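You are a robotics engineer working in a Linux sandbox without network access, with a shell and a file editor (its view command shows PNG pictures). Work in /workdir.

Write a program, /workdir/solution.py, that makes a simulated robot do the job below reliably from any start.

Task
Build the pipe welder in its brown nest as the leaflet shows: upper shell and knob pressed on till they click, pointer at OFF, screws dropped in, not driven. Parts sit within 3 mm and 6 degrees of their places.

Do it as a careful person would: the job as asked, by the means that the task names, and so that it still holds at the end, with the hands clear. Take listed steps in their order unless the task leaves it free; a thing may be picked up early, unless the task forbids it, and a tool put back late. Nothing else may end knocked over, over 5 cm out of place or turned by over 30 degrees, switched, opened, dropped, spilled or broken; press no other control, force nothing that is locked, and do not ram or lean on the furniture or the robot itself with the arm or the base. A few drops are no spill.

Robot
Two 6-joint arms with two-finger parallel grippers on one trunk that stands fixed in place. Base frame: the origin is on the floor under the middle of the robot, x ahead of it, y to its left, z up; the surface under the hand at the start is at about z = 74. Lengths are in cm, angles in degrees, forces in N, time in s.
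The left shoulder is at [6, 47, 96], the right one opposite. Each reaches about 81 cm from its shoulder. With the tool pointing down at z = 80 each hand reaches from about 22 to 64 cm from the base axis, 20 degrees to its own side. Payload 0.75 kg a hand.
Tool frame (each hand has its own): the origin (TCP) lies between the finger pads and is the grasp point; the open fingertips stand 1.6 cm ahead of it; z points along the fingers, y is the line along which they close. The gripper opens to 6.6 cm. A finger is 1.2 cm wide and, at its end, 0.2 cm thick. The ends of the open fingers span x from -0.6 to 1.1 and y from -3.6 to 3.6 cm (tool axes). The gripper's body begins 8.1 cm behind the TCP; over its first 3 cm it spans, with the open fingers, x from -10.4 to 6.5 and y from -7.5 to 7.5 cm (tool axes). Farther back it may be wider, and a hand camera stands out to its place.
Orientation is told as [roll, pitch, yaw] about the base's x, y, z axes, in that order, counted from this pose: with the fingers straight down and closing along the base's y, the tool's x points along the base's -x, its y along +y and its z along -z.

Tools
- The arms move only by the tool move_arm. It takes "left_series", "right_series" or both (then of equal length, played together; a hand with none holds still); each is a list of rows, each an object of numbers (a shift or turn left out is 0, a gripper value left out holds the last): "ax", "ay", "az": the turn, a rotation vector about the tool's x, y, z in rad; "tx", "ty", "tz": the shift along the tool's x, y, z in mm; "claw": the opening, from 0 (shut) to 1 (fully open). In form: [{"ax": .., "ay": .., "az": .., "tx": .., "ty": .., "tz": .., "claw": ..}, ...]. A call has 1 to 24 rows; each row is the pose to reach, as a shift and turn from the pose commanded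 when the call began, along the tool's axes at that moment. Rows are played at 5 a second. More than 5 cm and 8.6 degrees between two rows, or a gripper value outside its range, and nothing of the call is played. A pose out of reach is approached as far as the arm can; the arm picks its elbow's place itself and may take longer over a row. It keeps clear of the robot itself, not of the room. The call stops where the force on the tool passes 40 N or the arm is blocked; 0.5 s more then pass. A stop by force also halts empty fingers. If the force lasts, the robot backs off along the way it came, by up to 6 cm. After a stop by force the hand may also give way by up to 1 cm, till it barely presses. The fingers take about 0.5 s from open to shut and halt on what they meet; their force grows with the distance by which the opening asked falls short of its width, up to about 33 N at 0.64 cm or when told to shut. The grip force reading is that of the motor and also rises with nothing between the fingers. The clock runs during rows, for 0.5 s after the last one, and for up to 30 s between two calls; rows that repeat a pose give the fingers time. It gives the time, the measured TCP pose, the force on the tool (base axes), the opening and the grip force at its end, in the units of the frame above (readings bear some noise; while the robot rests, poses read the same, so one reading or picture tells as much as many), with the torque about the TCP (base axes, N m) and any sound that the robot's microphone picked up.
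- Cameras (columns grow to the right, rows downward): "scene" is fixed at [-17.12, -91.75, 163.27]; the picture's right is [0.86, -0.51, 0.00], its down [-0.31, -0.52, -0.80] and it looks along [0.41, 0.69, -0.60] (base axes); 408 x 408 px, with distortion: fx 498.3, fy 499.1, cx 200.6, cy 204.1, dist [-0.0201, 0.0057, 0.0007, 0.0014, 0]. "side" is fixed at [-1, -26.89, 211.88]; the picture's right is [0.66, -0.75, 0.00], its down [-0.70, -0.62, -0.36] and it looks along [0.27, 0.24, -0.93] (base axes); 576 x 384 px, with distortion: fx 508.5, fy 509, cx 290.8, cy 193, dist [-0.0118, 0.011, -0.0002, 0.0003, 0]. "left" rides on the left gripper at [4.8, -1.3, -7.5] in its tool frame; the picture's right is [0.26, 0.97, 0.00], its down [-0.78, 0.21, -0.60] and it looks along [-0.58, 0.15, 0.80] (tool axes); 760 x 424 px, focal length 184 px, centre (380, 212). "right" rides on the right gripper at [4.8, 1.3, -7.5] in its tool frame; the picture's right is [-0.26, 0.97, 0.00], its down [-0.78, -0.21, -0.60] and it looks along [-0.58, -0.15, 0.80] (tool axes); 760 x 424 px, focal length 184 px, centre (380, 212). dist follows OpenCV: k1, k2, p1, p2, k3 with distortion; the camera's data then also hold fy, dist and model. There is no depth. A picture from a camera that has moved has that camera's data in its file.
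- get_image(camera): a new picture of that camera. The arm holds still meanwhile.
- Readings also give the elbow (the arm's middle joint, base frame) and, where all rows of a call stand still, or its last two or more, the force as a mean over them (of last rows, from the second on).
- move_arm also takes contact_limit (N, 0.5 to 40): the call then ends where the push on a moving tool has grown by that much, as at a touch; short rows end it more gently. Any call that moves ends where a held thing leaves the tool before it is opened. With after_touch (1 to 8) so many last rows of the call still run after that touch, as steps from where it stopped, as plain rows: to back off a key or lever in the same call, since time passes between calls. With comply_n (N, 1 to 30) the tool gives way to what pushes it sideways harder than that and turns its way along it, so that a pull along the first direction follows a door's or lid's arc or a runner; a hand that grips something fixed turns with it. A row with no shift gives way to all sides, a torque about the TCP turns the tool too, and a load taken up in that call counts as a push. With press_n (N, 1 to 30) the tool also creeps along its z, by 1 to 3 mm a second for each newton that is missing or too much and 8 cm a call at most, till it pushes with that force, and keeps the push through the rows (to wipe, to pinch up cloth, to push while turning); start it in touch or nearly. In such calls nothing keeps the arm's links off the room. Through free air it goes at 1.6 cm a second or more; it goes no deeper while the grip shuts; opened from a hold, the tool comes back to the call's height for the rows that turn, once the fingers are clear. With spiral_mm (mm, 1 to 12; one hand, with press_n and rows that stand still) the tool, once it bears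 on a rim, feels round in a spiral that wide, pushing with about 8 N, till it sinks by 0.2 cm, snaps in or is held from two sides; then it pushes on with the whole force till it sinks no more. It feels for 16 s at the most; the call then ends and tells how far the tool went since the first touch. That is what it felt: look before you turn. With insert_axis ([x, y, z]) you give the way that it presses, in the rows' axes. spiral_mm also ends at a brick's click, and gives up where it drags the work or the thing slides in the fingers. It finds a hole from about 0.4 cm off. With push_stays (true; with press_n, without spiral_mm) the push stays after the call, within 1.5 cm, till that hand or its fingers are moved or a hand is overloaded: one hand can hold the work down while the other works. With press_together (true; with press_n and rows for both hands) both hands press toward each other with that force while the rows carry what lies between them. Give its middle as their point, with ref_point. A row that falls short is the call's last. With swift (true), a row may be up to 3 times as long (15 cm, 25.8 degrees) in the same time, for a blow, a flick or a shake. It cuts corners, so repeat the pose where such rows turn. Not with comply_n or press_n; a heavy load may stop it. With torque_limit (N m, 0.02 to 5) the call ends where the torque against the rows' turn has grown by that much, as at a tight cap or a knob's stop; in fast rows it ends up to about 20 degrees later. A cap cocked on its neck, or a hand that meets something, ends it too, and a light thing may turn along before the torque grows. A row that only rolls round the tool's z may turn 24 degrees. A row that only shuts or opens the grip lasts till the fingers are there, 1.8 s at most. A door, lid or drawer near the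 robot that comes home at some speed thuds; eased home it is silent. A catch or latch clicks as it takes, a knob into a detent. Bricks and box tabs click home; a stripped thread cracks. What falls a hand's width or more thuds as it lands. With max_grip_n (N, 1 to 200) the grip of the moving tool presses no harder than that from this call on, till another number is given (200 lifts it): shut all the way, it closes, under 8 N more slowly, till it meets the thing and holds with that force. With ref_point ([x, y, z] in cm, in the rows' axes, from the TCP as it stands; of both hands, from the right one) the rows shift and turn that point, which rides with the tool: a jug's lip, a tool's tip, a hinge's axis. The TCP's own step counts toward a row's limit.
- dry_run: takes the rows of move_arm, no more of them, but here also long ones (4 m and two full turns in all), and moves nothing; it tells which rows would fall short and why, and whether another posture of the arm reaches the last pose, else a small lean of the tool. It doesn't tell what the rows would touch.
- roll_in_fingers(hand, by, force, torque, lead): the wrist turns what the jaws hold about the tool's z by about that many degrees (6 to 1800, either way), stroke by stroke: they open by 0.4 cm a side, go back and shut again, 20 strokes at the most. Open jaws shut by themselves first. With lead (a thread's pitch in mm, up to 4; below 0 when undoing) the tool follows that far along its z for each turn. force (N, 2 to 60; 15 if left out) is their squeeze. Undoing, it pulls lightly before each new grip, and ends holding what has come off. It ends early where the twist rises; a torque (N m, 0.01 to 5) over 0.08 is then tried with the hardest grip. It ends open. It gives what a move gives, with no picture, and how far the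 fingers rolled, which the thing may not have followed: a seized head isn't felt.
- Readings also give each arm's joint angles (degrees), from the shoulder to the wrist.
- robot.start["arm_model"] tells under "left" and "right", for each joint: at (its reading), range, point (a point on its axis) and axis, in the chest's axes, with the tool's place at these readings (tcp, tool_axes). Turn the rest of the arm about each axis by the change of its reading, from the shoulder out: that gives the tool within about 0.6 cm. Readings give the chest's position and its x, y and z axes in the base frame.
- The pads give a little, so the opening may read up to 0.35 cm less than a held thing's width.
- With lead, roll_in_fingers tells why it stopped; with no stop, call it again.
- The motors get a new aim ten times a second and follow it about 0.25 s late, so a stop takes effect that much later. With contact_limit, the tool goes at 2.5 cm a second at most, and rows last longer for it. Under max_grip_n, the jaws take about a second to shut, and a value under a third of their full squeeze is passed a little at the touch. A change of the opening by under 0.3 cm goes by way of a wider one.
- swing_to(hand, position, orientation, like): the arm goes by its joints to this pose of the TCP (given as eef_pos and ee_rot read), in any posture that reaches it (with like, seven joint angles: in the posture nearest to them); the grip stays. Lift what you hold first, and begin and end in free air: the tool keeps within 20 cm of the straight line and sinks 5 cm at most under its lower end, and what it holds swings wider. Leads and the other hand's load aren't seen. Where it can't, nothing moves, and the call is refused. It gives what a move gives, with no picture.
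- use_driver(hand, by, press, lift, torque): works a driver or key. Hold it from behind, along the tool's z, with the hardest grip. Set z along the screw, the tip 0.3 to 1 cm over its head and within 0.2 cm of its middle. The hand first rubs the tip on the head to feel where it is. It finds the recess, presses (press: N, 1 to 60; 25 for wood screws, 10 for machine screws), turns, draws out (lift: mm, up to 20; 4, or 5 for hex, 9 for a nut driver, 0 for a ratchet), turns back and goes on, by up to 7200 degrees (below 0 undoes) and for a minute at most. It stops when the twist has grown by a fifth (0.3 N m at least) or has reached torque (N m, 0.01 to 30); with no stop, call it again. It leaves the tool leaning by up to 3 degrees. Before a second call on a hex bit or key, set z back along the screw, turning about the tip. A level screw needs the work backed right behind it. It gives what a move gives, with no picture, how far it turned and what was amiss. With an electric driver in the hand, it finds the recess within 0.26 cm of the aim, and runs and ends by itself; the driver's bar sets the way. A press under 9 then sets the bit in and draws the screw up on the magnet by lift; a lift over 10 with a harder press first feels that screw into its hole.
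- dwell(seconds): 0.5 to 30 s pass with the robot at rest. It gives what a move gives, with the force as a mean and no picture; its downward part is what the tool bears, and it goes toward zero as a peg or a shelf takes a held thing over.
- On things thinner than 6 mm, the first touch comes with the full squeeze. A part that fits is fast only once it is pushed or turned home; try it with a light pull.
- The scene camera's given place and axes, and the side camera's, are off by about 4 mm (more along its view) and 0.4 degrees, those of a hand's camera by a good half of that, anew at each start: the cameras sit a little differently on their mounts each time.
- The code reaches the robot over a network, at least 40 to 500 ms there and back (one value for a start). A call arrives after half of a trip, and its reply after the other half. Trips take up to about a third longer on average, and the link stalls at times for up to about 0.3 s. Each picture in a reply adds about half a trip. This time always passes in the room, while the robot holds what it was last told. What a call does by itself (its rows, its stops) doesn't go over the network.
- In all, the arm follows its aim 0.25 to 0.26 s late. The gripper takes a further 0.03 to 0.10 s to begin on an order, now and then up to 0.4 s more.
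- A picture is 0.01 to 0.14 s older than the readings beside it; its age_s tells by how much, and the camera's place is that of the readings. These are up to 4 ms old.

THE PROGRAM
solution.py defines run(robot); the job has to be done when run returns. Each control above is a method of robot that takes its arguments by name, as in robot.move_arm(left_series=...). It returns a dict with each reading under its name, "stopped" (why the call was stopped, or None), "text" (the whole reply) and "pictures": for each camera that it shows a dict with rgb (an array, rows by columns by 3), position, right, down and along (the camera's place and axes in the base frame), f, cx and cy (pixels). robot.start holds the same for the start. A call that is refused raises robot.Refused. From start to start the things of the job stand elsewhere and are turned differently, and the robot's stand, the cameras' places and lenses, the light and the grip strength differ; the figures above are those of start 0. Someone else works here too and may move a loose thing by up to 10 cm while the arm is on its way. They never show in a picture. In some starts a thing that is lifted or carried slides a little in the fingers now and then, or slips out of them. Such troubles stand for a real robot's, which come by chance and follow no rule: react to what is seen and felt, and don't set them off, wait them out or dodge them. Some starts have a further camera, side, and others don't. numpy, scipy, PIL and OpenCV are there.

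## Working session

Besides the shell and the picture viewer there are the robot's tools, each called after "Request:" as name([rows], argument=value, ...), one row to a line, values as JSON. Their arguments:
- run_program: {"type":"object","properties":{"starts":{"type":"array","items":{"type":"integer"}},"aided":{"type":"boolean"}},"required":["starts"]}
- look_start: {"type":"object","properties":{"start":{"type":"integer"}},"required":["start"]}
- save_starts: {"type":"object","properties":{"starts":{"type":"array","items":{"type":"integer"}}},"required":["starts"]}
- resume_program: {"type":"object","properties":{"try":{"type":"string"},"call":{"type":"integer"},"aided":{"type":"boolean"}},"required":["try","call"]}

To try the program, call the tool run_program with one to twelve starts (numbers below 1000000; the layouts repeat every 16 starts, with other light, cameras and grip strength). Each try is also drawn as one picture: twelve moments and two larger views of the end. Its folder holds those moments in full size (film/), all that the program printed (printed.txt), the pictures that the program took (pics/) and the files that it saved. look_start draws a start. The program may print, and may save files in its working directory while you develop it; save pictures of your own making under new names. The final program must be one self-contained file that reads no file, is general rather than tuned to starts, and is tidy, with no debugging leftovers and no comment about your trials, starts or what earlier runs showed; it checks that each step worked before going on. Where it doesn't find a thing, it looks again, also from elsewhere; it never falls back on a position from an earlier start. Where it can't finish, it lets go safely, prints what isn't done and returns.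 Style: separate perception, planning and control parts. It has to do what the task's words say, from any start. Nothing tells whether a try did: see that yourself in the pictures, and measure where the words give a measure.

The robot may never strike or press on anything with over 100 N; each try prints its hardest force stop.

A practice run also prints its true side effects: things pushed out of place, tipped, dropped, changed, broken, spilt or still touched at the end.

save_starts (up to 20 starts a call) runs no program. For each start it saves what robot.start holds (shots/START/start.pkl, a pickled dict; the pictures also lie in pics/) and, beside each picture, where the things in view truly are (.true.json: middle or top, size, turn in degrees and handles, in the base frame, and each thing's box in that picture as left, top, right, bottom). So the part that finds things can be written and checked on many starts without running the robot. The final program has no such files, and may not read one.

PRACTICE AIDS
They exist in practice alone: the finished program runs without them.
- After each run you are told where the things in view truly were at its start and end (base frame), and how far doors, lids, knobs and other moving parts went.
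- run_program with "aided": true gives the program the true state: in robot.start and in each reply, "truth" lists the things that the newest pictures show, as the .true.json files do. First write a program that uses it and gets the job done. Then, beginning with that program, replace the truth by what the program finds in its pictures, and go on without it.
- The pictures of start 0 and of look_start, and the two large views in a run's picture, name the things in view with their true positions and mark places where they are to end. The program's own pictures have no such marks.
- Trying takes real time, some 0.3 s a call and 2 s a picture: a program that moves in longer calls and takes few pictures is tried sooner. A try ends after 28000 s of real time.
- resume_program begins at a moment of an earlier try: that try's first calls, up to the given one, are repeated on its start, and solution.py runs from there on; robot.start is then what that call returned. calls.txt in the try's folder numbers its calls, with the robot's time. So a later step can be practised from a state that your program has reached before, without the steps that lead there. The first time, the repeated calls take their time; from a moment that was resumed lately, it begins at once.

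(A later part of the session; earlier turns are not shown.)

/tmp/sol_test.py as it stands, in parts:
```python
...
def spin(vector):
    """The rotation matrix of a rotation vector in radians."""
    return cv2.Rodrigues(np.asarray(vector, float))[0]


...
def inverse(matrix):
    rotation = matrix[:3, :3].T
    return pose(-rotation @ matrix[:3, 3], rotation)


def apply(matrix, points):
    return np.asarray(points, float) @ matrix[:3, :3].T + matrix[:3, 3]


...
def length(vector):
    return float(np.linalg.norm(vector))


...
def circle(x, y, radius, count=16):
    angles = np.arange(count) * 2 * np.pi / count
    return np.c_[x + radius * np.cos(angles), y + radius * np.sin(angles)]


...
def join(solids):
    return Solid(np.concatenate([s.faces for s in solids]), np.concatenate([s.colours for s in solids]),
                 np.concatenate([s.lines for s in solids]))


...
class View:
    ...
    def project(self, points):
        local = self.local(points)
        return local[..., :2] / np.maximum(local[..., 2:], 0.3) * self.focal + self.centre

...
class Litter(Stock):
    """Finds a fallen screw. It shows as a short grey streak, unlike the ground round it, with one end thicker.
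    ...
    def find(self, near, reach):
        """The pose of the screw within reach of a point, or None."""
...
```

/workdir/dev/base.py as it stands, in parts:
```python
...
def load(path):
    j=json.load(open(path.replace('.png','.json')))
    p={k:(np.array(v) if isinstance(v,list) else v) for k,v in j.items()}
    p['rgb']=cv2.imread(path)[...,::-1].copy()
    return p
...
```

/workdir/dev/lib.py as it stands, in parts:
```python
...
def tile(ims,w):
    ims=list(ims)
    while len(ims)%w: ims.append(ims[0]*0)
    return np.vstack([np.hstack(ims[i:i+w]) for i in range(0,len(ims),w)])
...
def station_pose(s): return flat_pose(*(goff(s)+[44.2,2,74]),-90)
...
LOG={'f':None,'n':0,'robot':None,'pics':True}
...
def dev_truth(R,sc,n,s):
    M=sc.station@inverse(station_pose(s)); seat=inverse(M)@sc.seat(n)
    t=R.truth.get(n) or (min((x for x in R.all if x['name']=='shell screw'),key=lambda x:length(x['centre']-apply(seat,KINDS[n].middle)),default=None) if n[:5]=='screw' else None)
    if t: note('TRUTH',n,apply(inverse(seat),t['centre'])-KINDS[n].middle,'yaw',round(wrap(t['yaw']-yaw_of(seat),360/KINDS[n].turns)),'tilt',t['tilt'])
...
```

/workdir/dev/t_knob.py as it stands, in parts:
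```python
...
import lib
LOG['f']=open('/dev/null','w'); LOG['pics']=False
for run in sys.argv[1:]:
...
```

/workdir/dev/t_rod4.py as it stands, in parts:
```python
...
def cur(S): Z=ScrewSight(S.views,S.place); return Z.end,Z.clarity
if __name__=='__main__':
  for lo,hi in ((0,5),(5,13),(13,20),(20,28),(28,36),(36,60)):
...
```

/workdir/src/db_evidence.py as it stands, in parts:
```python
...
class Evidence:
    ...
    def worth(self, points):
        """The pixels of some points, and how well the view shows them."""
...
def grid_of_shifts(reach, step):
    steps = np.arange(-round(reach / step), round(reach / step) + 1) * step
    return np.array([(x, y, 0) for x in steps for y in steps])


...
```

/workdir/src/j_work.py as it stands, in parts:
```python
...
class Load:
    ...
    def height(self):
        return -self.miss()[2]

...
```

```bash
cd /workdir/dev; sleep 45; cat /tmp/o1.txt /tmp/o2.txt | head; ls /tmp/stn | wc -l; cat > t_up.py <<'E'
from lib import *
import lib
LOG['f']=open('/dev/null','w'); LOG['pics']=False
def cases(pat='*'):
    for f in sorted(glob.glob('/tmp/stn/%s_s.pkl'%pat)):
        d=pickle.load(open(f,'rb')); sc=d['scene']; M=sc.station@inverse(station_pose(d['s'])); mid=apply(d['place'],KINDS[d['name']].middle)
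        T=[(apply(M,x['centre'])-mid,x['tilt'],x['yaw']) for x in d['truth'] if x['name']=='shell screw']
        others=[apply(p,KINDS[n].middle)-mid for n,p in sc.places.items() if n.startswith('screw') and n!=d['name']]
        T=[t for t in T if not any(length(t[0]-o)<0.5 for o in others)]
        d['true']=min(T,key=lambda t:length(t[0]),default=(np.full(3,99.),0,0)); d['tag']=os.path.basename(f)[:-6].replace('start','')
        d['rack']=length((d['place']-sc.station@KINDS[d['name']].home)[:3,3])<1.5
        yield d
if __name__=='__main__':
    for d in cases():
        t=d['true']
        if length(t[0])>0.25 or t[1]>6: print(d['tag'],d['name'],len(d['views']),'rack' if d['rack'] else 'seat',t[0].round(1),t[1])
E
python t_up.py
```

```text
181
031_44_0240 screw 1 2 rack [-0.2 -0.2  0.3] 2
031_46_0425 screw 3 2 seat [-4.  -1.3 -4.1] 86
031_46_0429 screw 3 2 rack [-22.4  -3.3  -1.6] 86
031_47_0430 screw 2 2 seat [ 0.8 -0.9  0.7] 85
031_47_0434 screw 2 2 rack [-12.6  -7.5   3.2] 85
031_47_0562 screw 3 2 seat [ 0.6 -0.6  1.3] 46
031_47_0567 screw 3 2 seat [ 0.6 -0.6  1.3] 46
031_47_0572 screw 3 2 seat [ 0.6 -0.6  1.3] 46
031_48_0404 screw 2 2 seat [ 2.6  3.5 -3.1] 86
031_48_0408 screw 2 2 rack [99. 99. 99.] 0
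031_48_0431 screw 2 2 seat [ 2.6  3.5 -3.1] 86
031_48_0435 screw 2 2 rack [99. 99. 99.] 0
031_53_0436 screw 2 2 rack [-13.5  -6.3   2.4] 1
031_55_0295 screw 3 2 rack [-0.1  0.2  0.3] 2
032_56_1026 screw 3 1 seat [ 0.2 -0.2  0.7] 85
032_57_0835 screw 5 2 seat [ 7.3  5.2 -4. ] 86
032_57_0839 screw 5 2 rack [-2.8 -1.3 -1.6] 86
032_57_0898 screw 5 1 seat [ 0.5 -1.1  0.6] 82
032_57_0902 screw 5 2 seat [ 0.5 -1.1  0.6] 82
032_57_0911 screw 5 2 seat [ 0.5 -1.1  0.6] 82
032_57_0920 screw 5 2 seat [ 0.5 -1.1  0.6] 82
032_57_0929 screw 5 2 seat [ 0.5 -1.1  0.6] 82
032_57_0938 screw 5 2 seat [ 0.5 -1.1  0.6] 82
032_58_0681 screw 3 2 rack [-0.2  0.1  0.3] 4
032_58_0699 screw 3 2 rack [-0.2  0.2  0.4] 7
032_58_0720 screw 3 2 rack [-0.2  0.1  0.5] 3
032_58_0841 screw 5 2 seat [-0.   1.2  1.8] 0
032_58_0849 screw 5 2 seat [-0.   1.2  1.8] 0
032_58_0853 screw 5 2 rack [-10.1  -5.3   4.3] 0
032_60_0889 screw 5 2 seat [99. 99. 99.] 0
032_60_0893 screw 5 2 rack [99. 99. 99.] 0
032_61_0853 screw 2 2 rack [-0.2  0.6  0.2] 0
032_61_0863 screw 2 2 rack [-0.2  0.6  0.2] 0
032_61_0872 screw 2 2 rack [-0.2  0.6  0.2] 0
032_61_0881 screw 2 2 rack [-0.2  0.6  0.2] 0
032_61_0890 screw 2 2 rack [-0.2  0.6  0.2] 0
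032_61_0899 screw 2 2 rack [-0.2  0.6  0.2] 0
032_61_1009 screw 5 2 seat [-4.9 -0.  -3. ] 86
032_61_1013 screw 5 2 rack [-0.2 11.1  0.2] 0
032_62_0754 screw 5 2 seat [ 4.   2.7 -2. ] 0
032_62_0758 screw 5 2 rack [-6.1 -3.8  0.5] 0
032_62_0820 screw 5 2 seat [ 4.   2.7 -2. ] 0
032_62_0824 screw 5 2 rack [-6.1 -3.8  0.5] 0
032_63_0573 screw 1 2 seat [ 4.9 -4.3 -4. ] 86
032_63_0577 screw 1 2 rack [ -3.7 -14.7  -1.6] 86
032_64_0744 screw 5 2 seat [ 6.2  4.5 -4.1] 86
032_64_0748 screw 5 2 rack [-3.9 -2.  -1.6] 86
032_66_0915 screw 5 2 seat [99. 99. 99.] 0
032_66_0919 screw 5 2 rack [ 0.3 -4.8 -1.4] 95
032_67_0749 screw 5 2 seat [0.1 1.3 1.9] 0
032_67_0759 screw 5 2 seat [0.1 1.3 1.9] 0
032_67_0768 screw 5 2 seat [0.1 1.3 1.9] 0
032_67_0777 screw 5 2 seat [0.1 1.3 1.9] 0
032_67_0781 screw 5 2 rack [-10.   -5.2   4.3] 0
```

```bash
cd /workdir/dev; cat > t_up2.py <<'E'
from t_up import *
def seen_each(L,points):
    for evidence,streaks in zip(L.evidences,L.streaks):
        yield evidence,streaks
DROPS=np.linspace(0.35,2.45,8)
DISC=np.r_[[(0,0)],circle(0,0,0.15,4)]
RING=circle(0,0,0.48,8)
def rate(L,heads,axes):
    shanks=heads[:,None]-DROPS[:,None]*axes[:,None]
    below,own=L.ground.height(shanks.reshape(-1,3),0.0); bare=(own>below+0.05).reshape(len(heads),-1)
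    out=[]
    for ev,streaks in zip(L.evidences,L.streaks):
        view=ev.view
        def seen(points): return cv2.remap(streaks,view.project(points).astype(np.float32),None,cv2.INTER_LINEAR)
        rays=heads-view.eye; rays/=np.linalg.norm(rays,axis=1)[:,None]
        across=np.cross(rays,axes); sine=np.linalg.norm(across,axis=1)[:,None]; across/=sine+1e-6
        B=np.stack([across,np.cross(across,rays)],1)
        w=bare*(ev.worth(shanks)[1]>0)*(DROPS*sine>0.25)*np.sqrt(sine)
        band=seen(shanks)-0.35-0.35*(seen(shanks+0.36*across[:,None])+seen(shanks-0.36*across[:,None]))
        ring=np.sort(seen(heads[:,None]+RING@B),1)[:,:-1].mean(1)
        head=seen(heads[:,None]+DISC@B).mean(1)-0.7*ring
        vis=ev.worth(heads)[1]>0
        out.append(np.where(vis,0.5*head+0.14*(w*band).sum(1),np.nan))
    out=np.array(out); n=(~np.isnan(out)).sum(0)
    return np.where(n>0,0.5*np.nansum(out,0)/np.maximum(n,1)+0.5*np.nan_to_num(np.nanmin(np.r_[out,np.ones((1,len(heads)))*9],0)),0)*np.minimum(1,(n+1)/(len(out)+1))
def find_up(L,stand,rim,reach=2.5):
    g=grid_of_shifts(reach,0.125); top=apply(stand,[0,0,2.6]); res=[]
    near=grid_of_shifts(0.15,0.05); H=np.vstack([top+near+z*UP for z in(-.1,0,.1)]); res.append(('in',H,np.tile(UP,(len(H),1))))
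    P=top+g; below,own=L.ground.height(P,0.0); H=P+(below-own+2.6)[:,None]*UP; res.append(('on',H,np.tile(UP,(len(H),1))))
    g2=grid_of_shifts(0.8,0.1); H=np.vstack([top+g2+z*UP for z in(.25,.5,.75)]); res.append(('wedged',H,np.tile(UP,(len(H),1))))
    A=np.array([spin(np.radians([*l,0]))[:,2] for a in (12,24,36,48) for l in circle(0,0,a,16)]); hole=apply(stand,rim*UP)
    H=np.vstack([hole+A*l for l in (1.4,1.7,2.0,2.3)]); res.append(('lean',H,np.tile(A,(4,1))))
    o={}
    for n,H,A in res:
        s=rate(L,H,A); k=s.argmax(); o[n]=(s[k],H[k]-1.24*A[k]-apply(stand,[0,0,1.36]))
    return o
if __name__=='__main__':
    for d in cases(sys.argv[1] if len(sys.argv)>1 else '*'):
        t=d['true']; sc=d['scene']; L=Litter(sc,d['views'],d['name']); mid=apply(d['place'],[0,0,1.36])
        o=find_up(L,d['place'],1.28 if d['rack'] else 1.95); L.find(mid,2.5); sl,pl=max(LOG['found'],key=lambda x:x[0])
        flat=rate(L,apply(pl,[0,0,2.6])[None],pl[:3,2][None])[0]
        ok=length(t[0])<0.25 and t[1]<7
        print(d['tag'],len(d['views']),'R' if d['rack'] else 'S','OK ' if ok else '%s %d'%(t[0].round(1),t[1]),' '.join('%s %.2f'%(n,s)+('' if n=='in' or s<max(v[0] for v in o.values()) else str(p.round(1))) for n,(s,p) in o.items()),'lie %.2f/%.2f'%(sl,flat))
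E
python t_up2.py > /tmp/up.txt 2>&1; grep -v OK /tmp/up.txt; grep OK /tmp/up.txt | grep " 2 [RS] "; grep OK /tmp/up.txt | grep " 1 S " | sort -k6 -n | head -14
```

```text
031_44_0240 2 R [-0.2 -0.2  0.3] 2 in 0.56 on 0.40 wedged 0.76[-0.3 -0.3  0.5] lean 0.64 lie 0.48/0.07
031_46_0425 2 S [-4.  -1.3 -4.1] 86 in 0.03 on 0.15[ 1.7 -0.5  3.6] wedged 0.12 lean 0.14 lie 0.32/0.06
031_46_0429 2 R [-22.4  -3.3  -1.6] 86 in -0.08 on -0.07 wedged -0.08 lean -0.06[-0.   0.1  0. ] lie 0.25/-0.00
031_47_0430 2 S [ 0.8 -0.9  0.7] 85 in 0.34 on 0.08 wedged 0.19 lean 0.19 lie 0.84/1.10
031_47_0434 2 R [-12.6  -7.5   3.2] 85 in -0.07 on -0.06 wedged -0.06 lean -0.05[-0.   0.1  0. ] lie 0.27/0.07
031_47_0562 2 S [ 0.6 -0.6  1.3] 46 in 0.40 on 0.43 wedged 0.42 lean 0.89[ 0.6 -0.6  1.3] lie 0.51/0.76
031_47_0567 2 S [ 0.6 -0.6  1.3] 46 in 0.38 on 0.33 wedged 0.43 lean 0.96[ 0.6 -0.6  1.3] lie 0.74/0.81
031_47_0572 2 S [ 0.6 -0.6  1.3] 46 in 0.37 on 0.39 wedged 0.41 lean 0.94[ 0.6 -0.6  1.3] lie 0.76/0.73
031_48_0404 2 S [ 2.6  3.5 -3.1] 86 in 0.03 on 0.13[-1.5  1.5  1.9] wedged 0.00 lean -0.05 lie 0.22/-0.13
031_48_0408 2 R [99. 99. 99.] 0 in -0.05 on -0.06 wedged -0.03[ 0.4 -0.3  0.2] lean -0.06 lie 0.26/0.04
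031_48_0431 2 S [ 2.6  3.5 -3.1] 86 in 0.04 on 0.16[-1.5  1.5  1.9] wedged -0.00 lean -0.05 lie 0.19/-0.18
031_48_0435 2 R [99. 99. 99.] 0 in -0.05 on -0.05 wedged -0.05[ 0.4 -0.1  0.2] lean -0.06 lie 0.25/0.02
031_53_0436 2 R [-13.5  -6.3   2.4] 1 in -0.08 on -0.10 wedged -0.09 lean -0.05[-0.1 -0.   0. ] lie 0.33/0.34
031_55_0295 2 R [-0.1  0.2  0.3] 2 in 0.70 on 0.39 wedged 0.73[-0.2  0.2  0.5] lean 0.71 lie 0.50/0.25
032_56_1026 1 S [ 0.2 -0.2  0.7] 85 in 0.40 on 0.51[0.6 0.3 1.9] wedged 0.47 lean 0.47 lie 0.92/1.02
032_57_0835 2 S [ 7.3  5.2 -4. ] 86 in 0.03 on 0.16[-0.6 -2.3 -1.9] wedged 0.06 lean -0.00 lie 0.29/0.10
032_57_0839 2 R [-2.8 -1.3 -1.6] 86 in -0.07 on -0.01 wedged 0.01[ 0.3 -0.6  0.2] lean -0.04 lie 0.34/0.03
032_57_0898 1 S [ 0.5 -1.1  0.6] 82 in 0.26 on 0.33[-1.8 -2.4 -1.9] wedged 0.32 lean 0.25 lie 0.68/0.49
032_57_0902 2 S [ 0.5 -1.1  0.6] 82 in 0.21 on 0.34 wedged 0.38 lean 0.43[-0.  -0.1  0.7] lie 0.71/0.49
032_57_0911 2 S [ 0.5 -1.1  0.6] 82 in 0.21 on 0.24 wedged 0.41 lean 0.42[-0.  -0.1  0.7] lie 0.62/0.39
032_57_0920 2 S [ 0.5 -1.1  0.6] 82 in 0.20 on 0.27 wedged 0.42 lean 0.43[-0.  -0.1  0.7] lie 0.63/0.34
032_57_0929 2 S [ 0.5 -1.1  0.6] 82 in 0.21 on 0.32 wedged 0.39 lean 0.39[-0.  -0.1  0.7] lie 0.72/0.54
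032_57_0938 2 S [ 0.5 -1.1  0.6] 82 in 0.22 on 0.26 wedged 0.41 lean 0.43[-0.  -0.1  0.7] lie 0.69/0.56
032_58_0681 2 R [-0.2  0.1  0.3] 4 in 0.64 on 0.36 wedged 0.68[-0.4  0.2  0.5] lean 0.66 lie 0.41/-0.09
032_58_0699 2 R [-0.2  0.2  0.4] 7 in 0.58 on 0.47 wedged 0.72[-0.4  0.3  0.5] lean 0.66 lie 0.48/0.20
032_58_0720 2 R [-0.2  0.1  0.5] 3 in 0.50 on 0.48 wedged 0.73[-0.3  0.1  0.8] lean 0.71 lie 0.51/0.27
032_58_0841 2 S [-0.   1.2  1.8] 0 in 0.03 on 0.82[-0.   1.1  1.9] wedged 0.12 lean 0.20 lie 0.52/0.42
032_58_0849 2 S [-0.   1.2  1.8] 0 in 0.05 on 0.82[-0.   1.1  1.9] wedged 0.31 lean 0.22 lie 0.39/0.15
032_58_0853 2 R [-10.1  -5.3   4.3] 0 in -0.06 on 0.14[-2.1 -2.5 -0.4] wedged -0.07 lean -0.05 lie 0.41/0.23
032_60_0889 2 S [99. 99. 99.] 0 in 0.01 on 0.05 wedged 0.06[0.5 0.2 0.2] lean 0.00 lie 0.23/-0.05
032_60_0893 2 R [99. 99. 99.] 0 in 0.62 on 0.25 wedged 0.54 lean 0.56 lie 0.39/0.16
032_61_0853 2 R [-0.2  0.6  0.2] 0 in -0.01 on 0.34 wedged 0.65[-0.2  0.6  0.2] lean 0.39 lie 0.42/0.16
032_61_0863 2 R [-0.2  0.6  0.2] 0 in -0.03 on 0.37 wedged 0.63[-0.2  0.6  0.2] lean 0.37 lie 0.38/-0.04
032_61_0872 2 R [-0.2  0.6  0.2] 0 in -0.02 on 0.34 wedged 0.64[-0.2  0.6  0.2] lean 0.37 lie 0.35/0.07
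032_61_0881 2 R [-0.2  0.6  0.2] 0 in -0.03 on 0.32 wedged 0.64[-0.2  0.6  0.2] lean 0.38 lie 0.38/0.11
032_61_0890 2 R [-0.2  0.6  0.2] 0 in -0.02 on 0.37 wedged 0.66[-0.2  0.6  0.5] lean 0.33 lie 0.37/-0.07
032_61_0899 2 R [-0.2  0.6  0.2] 0 in -0.03 on 0.33 wedged 0.64[-0.2  0.6  0.2] lean 0.37 lie 0.38/-0.05
032_61_1009 2 S [-4.9 -0.  -3. ] 86 in 0.07 on 0.02 wedged 0.09[ 0.7 -0.6  0.5] lean 0.04 lie 0.25/0.13
032_61_1013 2 R [-0.2 11.1  0.2] 0 in -0.07 on 0.30[-2.1 -2.5 -0.4] wedged -0.07 lean -0.07 lie 0.49/0.51
032_62_0754 2 S [ 4.   2.7 -2. ] 0 in 0.03 on 0.07[-1.9  1.6  2. ] wedged 0.05 lean 0.04 lie 0.20/-0.13
032_62_0758 2 R [-6.1 -3.8  0.5] 0 in -0.06 on 0.19[-1.9 -2.  -0.4] wedged -0.02 lean -0.00 lie 0.33/-0.07
032_62_0820 2 S [ 4.   2.7 -2. ] 0 in 0.04 on 0.07[ 1.2  0.3 -1.9] wedged 0.05 lean 0.02 lie 0.27/-0.14
032_62_0824 2 R [-6.1 -3.8  0.5] 0 in -0.06 on 0.14[-1.9 -2.1 -0.4] wedged -0.00 lean -0.00 lie 0.36/0.10
032_63_0573 2 S [ 4.9 -4.3 -4. ] 86 in 0.06 on 0.19[ 0.8  2.5 -1.9] wedged 0.03 lean 0.01 lie 0.37/0.15
032_63_0577 2 R [ -3.7 -14.7  -1.6] 86 in -0.03 on -0.02 wedged -0.04 lean 0.00[-0.   0.1  0.1] lie 0.38/0.06
032_64_0744 2 S [ 6.2  4.5 -4.1] 86 in 0.03 on 0.05[-0.5 -1.5  1.8] wedged 0.04 lean -0.01 lie 0.22/-0.06
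032_64_0748 2 R [-3.9 -2.  -1.6] 86 in -0.06 on 0.14[-2.1 -2.4 -0.4] wedged -0.06 lean -0.05 lie 0.43/0.26
032_66_0915 2 S [99. 99. 99.] 0 in 0.05 on 0.07 wedged 0.06 lean 0.09[-0.2  0.1  1. ] lie 0.23/-0.20
032_66_0919 2 R [ 0.3 -4.8 -1.4] 95 in -0.06 on 0.03[-1.9 -2.1 -0.4] wedged -0.00 lean -0.04 lie 0.38/0.08
032_67_0749 2 S [0.1 1.3 1.9] 0 in 0.08 on 0.83[0.1 1.2 1.9] wedged 0.14 lean 0.20 lie 0.55/0.51
032_67_0759 2 S [0.1 1.3 1.9] 0 in 0.09 on 0.89[0.1 1.2 1.9] wedged 0.11 lean 0.19 lie 0.54/0.47
032_67_0768 2 S [0.1 1.3 1.9] 0 in 0.13 on 0.75[0.1 1.4 1.9] wedged 0.12 lean 0.14 lie 0.52/0.47
032_67_0777 2 S [0.1 1.3 1.9] 0 in 0.13 on 0.77[0.1 1.2 1.9] wedged 0.17 lean 0.13 lie 0.39/0.06
032_67_0781 2 R [-10.   -5.2   4.3] 0 in -0.04 on 0.23[-2.  -2.5 -0.4] wedged -0.05 lean -0.03 lie 0.38/0.16
031_44_0256 2 R OK  in 0.64 on 0.21 wedged 0.54 lean 0.63 lie 0.46/-0.03
031_45_0342 2 S OK  in 0.49 on 0.32 wedged 0.45 lean 0.31 lie 0.60/0.54
031_45_0398 2 S OK  in 0.53 on 0.30 wedged 0.49 lean 0.32 lie 0.46/0.15
031_46_0332 2 R OK  in 0.65 on 0.29 wedged 0.59 lean 0.52 lie 0.40/0.14
031_46_0345 2 R OK  in 0.60 on 0.26 wedged 0.53 lean 0.46 lie 0.39/0.19
031_46_0520 2 R OK  in 0.65 on 0.27 wedged 0.58 lean 0.47 lie 0.34/0.16
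031_48_0331 2 S OK  in 0.54 on 0.11 wedged 0.48 lean 0.24 lie 0.36/0.05
031_48_0336 2 S OK  in 0.53 on 0.07 wedged 0.47 lean 0.21 lie 0.36/0.09
031_49_0294 2 R OK  in 0.71 on 0.38 wedged 0.61 lean 0.55 lie 0.49/0.02
031_49_0540 2 S OK  in 0.51 on 0.45 wedged 0.43 lean 0.27 lie 0.42/0.19
031_50_0313 2 R OK  in 0.48 on 0.22 wedged 0.38 lean 0.41 lie 0.45/0.18
031_50_0487 2 S OK  in 0.51 on 0.15 wedged 0.46 lean 0.33 lie 0.41/0.27
031_50_0495 2 S OK  in 0.50 on 0.10 wedged 0.48 lean 0.27 lie 0.32/-0.10
031_50_0544 2 R OK  in 0.66 on 0.32 wedged 0.59 lean 0.44 lie 0.35/0.07
031_50_0556 2 R OK  in 0.66 on 0.29 wedged 0.58 lean 0.40 lie 0.38/0.08
031_52_0219 2 R OK  in 0.72 on 0.29 wedged 0.59 lean 0.54 lie 0.38/0.03
031_52_0239 2 R OK  in 0.74 on 0.30 wedged 0.61 lean 0.56 lie 0.38/-0.06
031_52_0282 2 S OK  in 0.45 on 0.31 wedged 0.44 lean 0.26 lie 0.54/0.28
031_52_0287 2 S OK  in 0.46 on 0.31 wedged 0.44 lean 0.20 lie 0.42/-0.04
031_53_0289 2 S OK  in 0.44 on 0.37 wedged 0.36 lean 0.18 lie 0.32/0.07
031_53_0364 2 R OK  in 0.71 on 0.30 wedged 0.55 lean 0.55 lie 0.42/0.11
031_53_0432 2 S OK  in 0.51 on 0.24 wedged 0.48 lean 0.27 lie 0.42/0.24
031_54_0229 2 R OK  in 0.70 on 0.36 wedged 0.60 lean 0.53 lie 0.40/0.14
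031_54_0397 2 R OK  in 0.64 on 0.30 wedged 0.62 lean 0.47 lie 0.33/0.04
031_54_0487 2 S OK  in 0.55 on 0.51 wedged 0.52 lean 0.28 lie 0.37/0.06
031_55_0226 2 S OK  in 0.53 on 0.19 wedged 0.45 lean 0.18 lie 0.36/0.15
031_55_0319 2 R OK  in 0.71 on 0.30 wedged 0.61 lean 0.57 lie 0.45/-0.00
032_56_0622 2 R OK  in 0.66 on 0.44 wedged 0.64 lean 0.46 lie 0.43/0.14
032_56_0639 2 R OK  in 0.66 on 0.42 wedged 0.61 lean 0.42 lie 0.36/0.13
032_56_0739 2 R OK  in 0.66 on 0.34 wedged 0.62 lean 0.42 lie 0.30/-0.13
032_58_0772 2 S OK  in 0.49 on 0.14 wedged 0.43 lean 0.31 lie 0.36/0.37
032_61_0942 2 S OK  in 0.47 on 0.14 wedged 0.45 lean 0.32 lie 0.33/-0.01
032_62_0658 2 R OK  in 0.64 on 0.26 wedged 0.53 lean 0.45 lie 0.41/0.22
032_57_0717 1 S OK  in 0.00 on 0.26[-2.1 -1.4  1.9] wedged 0.00 lean 0.13 lie 0.52/0.24
032_59_0780 1 S OK  in 0.00 on 0.22 wedged 0.33[-0.4 -0.3  0.2] lean 0.19 lie 0.51/0.00
031_52_0277 1 S OK  in 0.40 on 0.22 wedged 0.35 lean 0.38 lie 0.76/0.35
031_54_0217 1 S OK  in 0.50 on 0.42 wedged 0.50[-0.3  0.3  0.2] lean 0.46 lie 0.73/0.52
031_53_0553 1 S OK  in 0.51 on 0.66[0.9 0.7 1.5] wedged 0.53 lean 0.54 lie 0.56/0.66
032_61_0938 1 S OK  in 0.51 on 0.43 wedged 0.53[-0.2  0.3  0.2] lean 0.44 lie 0.63/0.44
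032_64_0599 1 S OK  in 0.51 on 0.37 wedged 0.51 lean 0.45 lie 0.74/0.56
031_52_0532 1 S OK  in 0.52 on 0.39 wedged 0.55[-0.4 -0.2  0.5] lean 0.45 lie 0.62/0.39
032_56_0727 1 S OK  in 0.52 on 0.33 wedged 0.52 lean 0.49 lie 0.58/0.71
032_59_1035 1 S OK  in 0.52 on 0.32 wedged 0.47 lean 0.51 lie 0.87/0.57
032_65_0645 1 S OK  in 0.52 on 0.39 wedged 0.51 lean 0.49 lie 0.77/0.48
031_44_0406 1 S OK  in 0.53 on 0.42 wedged 0.58[-0.3 -0.1  0.5] lean 0.57 lie 0.50/0.34
031_45_0338 1 S OK  in 0.53 on 0.34 wedged 0.57 lean 0.61[-0.2  0.2  1.3] lie 0.68/0.53
031_50_0483 1 S OK  in 0.53 on 0.41 wedged 0.58 lean 0.64[-0.3 -0.3  1.6] lie 0.70/0.50
```

```bash
cd /workdir; wc -l src/*.py; cat dev/t_up2.py; cat dev/t_up.py | head -80
```

```text
   227 src/a_geometry.py
   272 src/b_shapes.py
   269 src/c_vision.py
   130 src/d_scene.py
    47 src/da_station.py
   336 src/db_evidence.py
   179 src/dc_screw.py
   132 src/e_kinematics.py
    66 src/f_eye.py
   237 src/g_arm.py
   288 src/h_plan.py
   214 src/i_look.py
   630 src/j_work.py
    14 src/k_run.py
  3041 total
from t_up import *
def seen_each(L,points):
    for evidence,streaks in zip(L.evidences,L.streaks):
        yield evidence,streaks
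DROPS=np.linspace(0.35,2.45,8)
DISC=np.r_[[(0,0)],circle(0,0,0.15,4)]
RING=circle(0,0,0.48,8)
def rate(L,heads,axes):
    shanks=heads[:,None]-DROPS[:,None]*axes[:,None]
    below,own=L.ground.height(shanks.reshape(-1,3),0.0); bare=(own>below+0.05).reshape(len(heads),-1)
    out=[]
    for ev,streaks in zip(L.evidences,L.streaks):
        view=ev.view
        def seen(points): return cv2.remap(streaks,view.project(points).astype(np.float32),None,cv2.INTER_LINEAR)
        rays=heads-view.eye; rays/=np.linalg.norm(rays,axis=1)[:,None]
        across=np.cross(rays,axes); sine=np.linalg.norm(across,axis=1)[:,None]; across/=sine+1e-6
        B=np.stack([across,np.cross(across,rays)],1)
        w=bare*(ev.worth(shanks)[1]>0)*(DROPS*sine>0.25)*np.sqrt(sine)
        band=seen(shanks)-0.35-0.35*(seen(shanks+0.36*across[:,None])+seen(shanks-0.36*across[:,None]))
        ring=np.sort(seen(heads[:,None]+RING@B),1)[:,:-1].mean(1)
        head=seen(heads[:,None]+DISC@B).mean(1)-0.7*ring
        vis=ev.worth(heads)[1]>0
        out.append(np.where(vis,0.5*head+0.14*(w*band).sum(1),np.nan))
    out=np.array(out); n=(~np.isnan(out)).sum(0)
    return np.where(n>0,0.5*np.nansum(out,0)/np.maximum(n,1)+0.5*np.nan_to_num(np.nanmin(np.r_[out,np.ones((1,len(heads)))*9],0)),0)*np.minimum(1,(n+1)/(len(out)+1))
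def find_up(L,stand,rim,reach=2.5):
    g=grid_of_shifts(reach,0.125); top=apply(stand,[0,0,2.6]); res=[]
    near=grid_of_shifts(0.15,0.05); H=np.vstack([top+near+z*UP for z in(-.1,0,.1)]); res.append(('in',H,np.tile(UP,(len(H),1))))
    P=top+g; below,own=L.ground.height(P,0.0); H=P+(below-own+2.6)[:,None]*UP; res.append(('on',H,np.tile(UP,(len(H),1))))
    g2=grid_of_shifts(0.8,0.1); H=np.vstack([top+g2+z*UP for z in(.25,.5,.75)]); res.append(('wedged',H,np.tile(UP,(len(H),1))))
    A=np.array([spin(np.radians([*l,0]))[:,2] for a in (12,24,36,48) for l in circle(0,0,a,16)]); hole=apply(stand,rim*UP)
    H=np.vstack([hole+A*l for l in (1.4,1.7,2.0,2.3)]); res.append(('lean',H,np.tile(A,(4,1))))
    o={}
    for n,H,A in res:
        s=rate(L,H,A); k=s.argmax(); o[n]=(s[k],H[k]-1.24*A[k]-apply(stand,[0,0,1.36]))
    return o
if __name__=='__main__':
    for d in cases(sys.argv[1] if len(sys.argv)>1 else '*'):
        t=d['true']; sc=d['scene']; L=Litter(sc,d['views'],d['name']); mid=apply(d['place'],[0,0,1.36])
        o=find_up(L,d['place'],1.28 if d['rack'] else 1.95); L.find(mid,2.5); sl,pl=max(LOG['found'],key=lambda x:x[0])
        flat=rate(L,apply(pl,[0,0,2.6])[None],pl[:3,2][None])[0]
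        ok=length(t[0])<0.25 and t[1]<7
        print(d['tag'],len(d['views']),'R' if d['rack'] else 'S','OK ' if ok else '%s %d'%(t[0].round(1),t[1]),' '.join('%s %.2f'%(n,s)+('' if n=='in' or s<max(v[0] for v in o.values()) else str(p.round(1))) for n,(s,p) in o.items()),'lie %.2f/%.2f'%(sl,flat))
from lib import *
import lib
LOG['f']=open('/dev/null','w'); LOG['pics']=False
def cases(pat='*'):
    for f in sorted(glob.glob('/tmp/stn/%s_s.pkl'%pat)):
        d=pickle.load(open(f,'rb')); sc=d['scene']; M=sc.station@inverse(station_pose(d['s'])); mid=apply(d['place'],KINDS[d['name']].middle)
        T=[(apply(M,x['centre'])-mid,x['tilt'],x['yaw']) for x in d['truth'] if x['name']=='shell screw']
        others=[apply(p,KINDS[n].middle)-mid for n,p in sc.places.items() if n.startswith('screw') and n!=d['name']]
        T=[t for t in T if not any(length(t[0]-o)<0.5 for o in others)]
        d['true']=min(T,key=lambda t:length(t[0]),default=(np.full(3,99.),0,0)); d['tag']=os.path.basename(f)[:-6].replace('start','')
        d['rack']=length((d['place']-sc.station@KINDS[d['name']].home)[:3,3])<1.5
        yield d
if __name__=='__main__':
    for d in cases():
        t=d['true']
        if length(t[0])>0.25 or t[1]>6: print(d['tag'],d['name'],len(d['views']),'rack' if d['rack'] else 'seat',t[0].round(1),t[1])
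```

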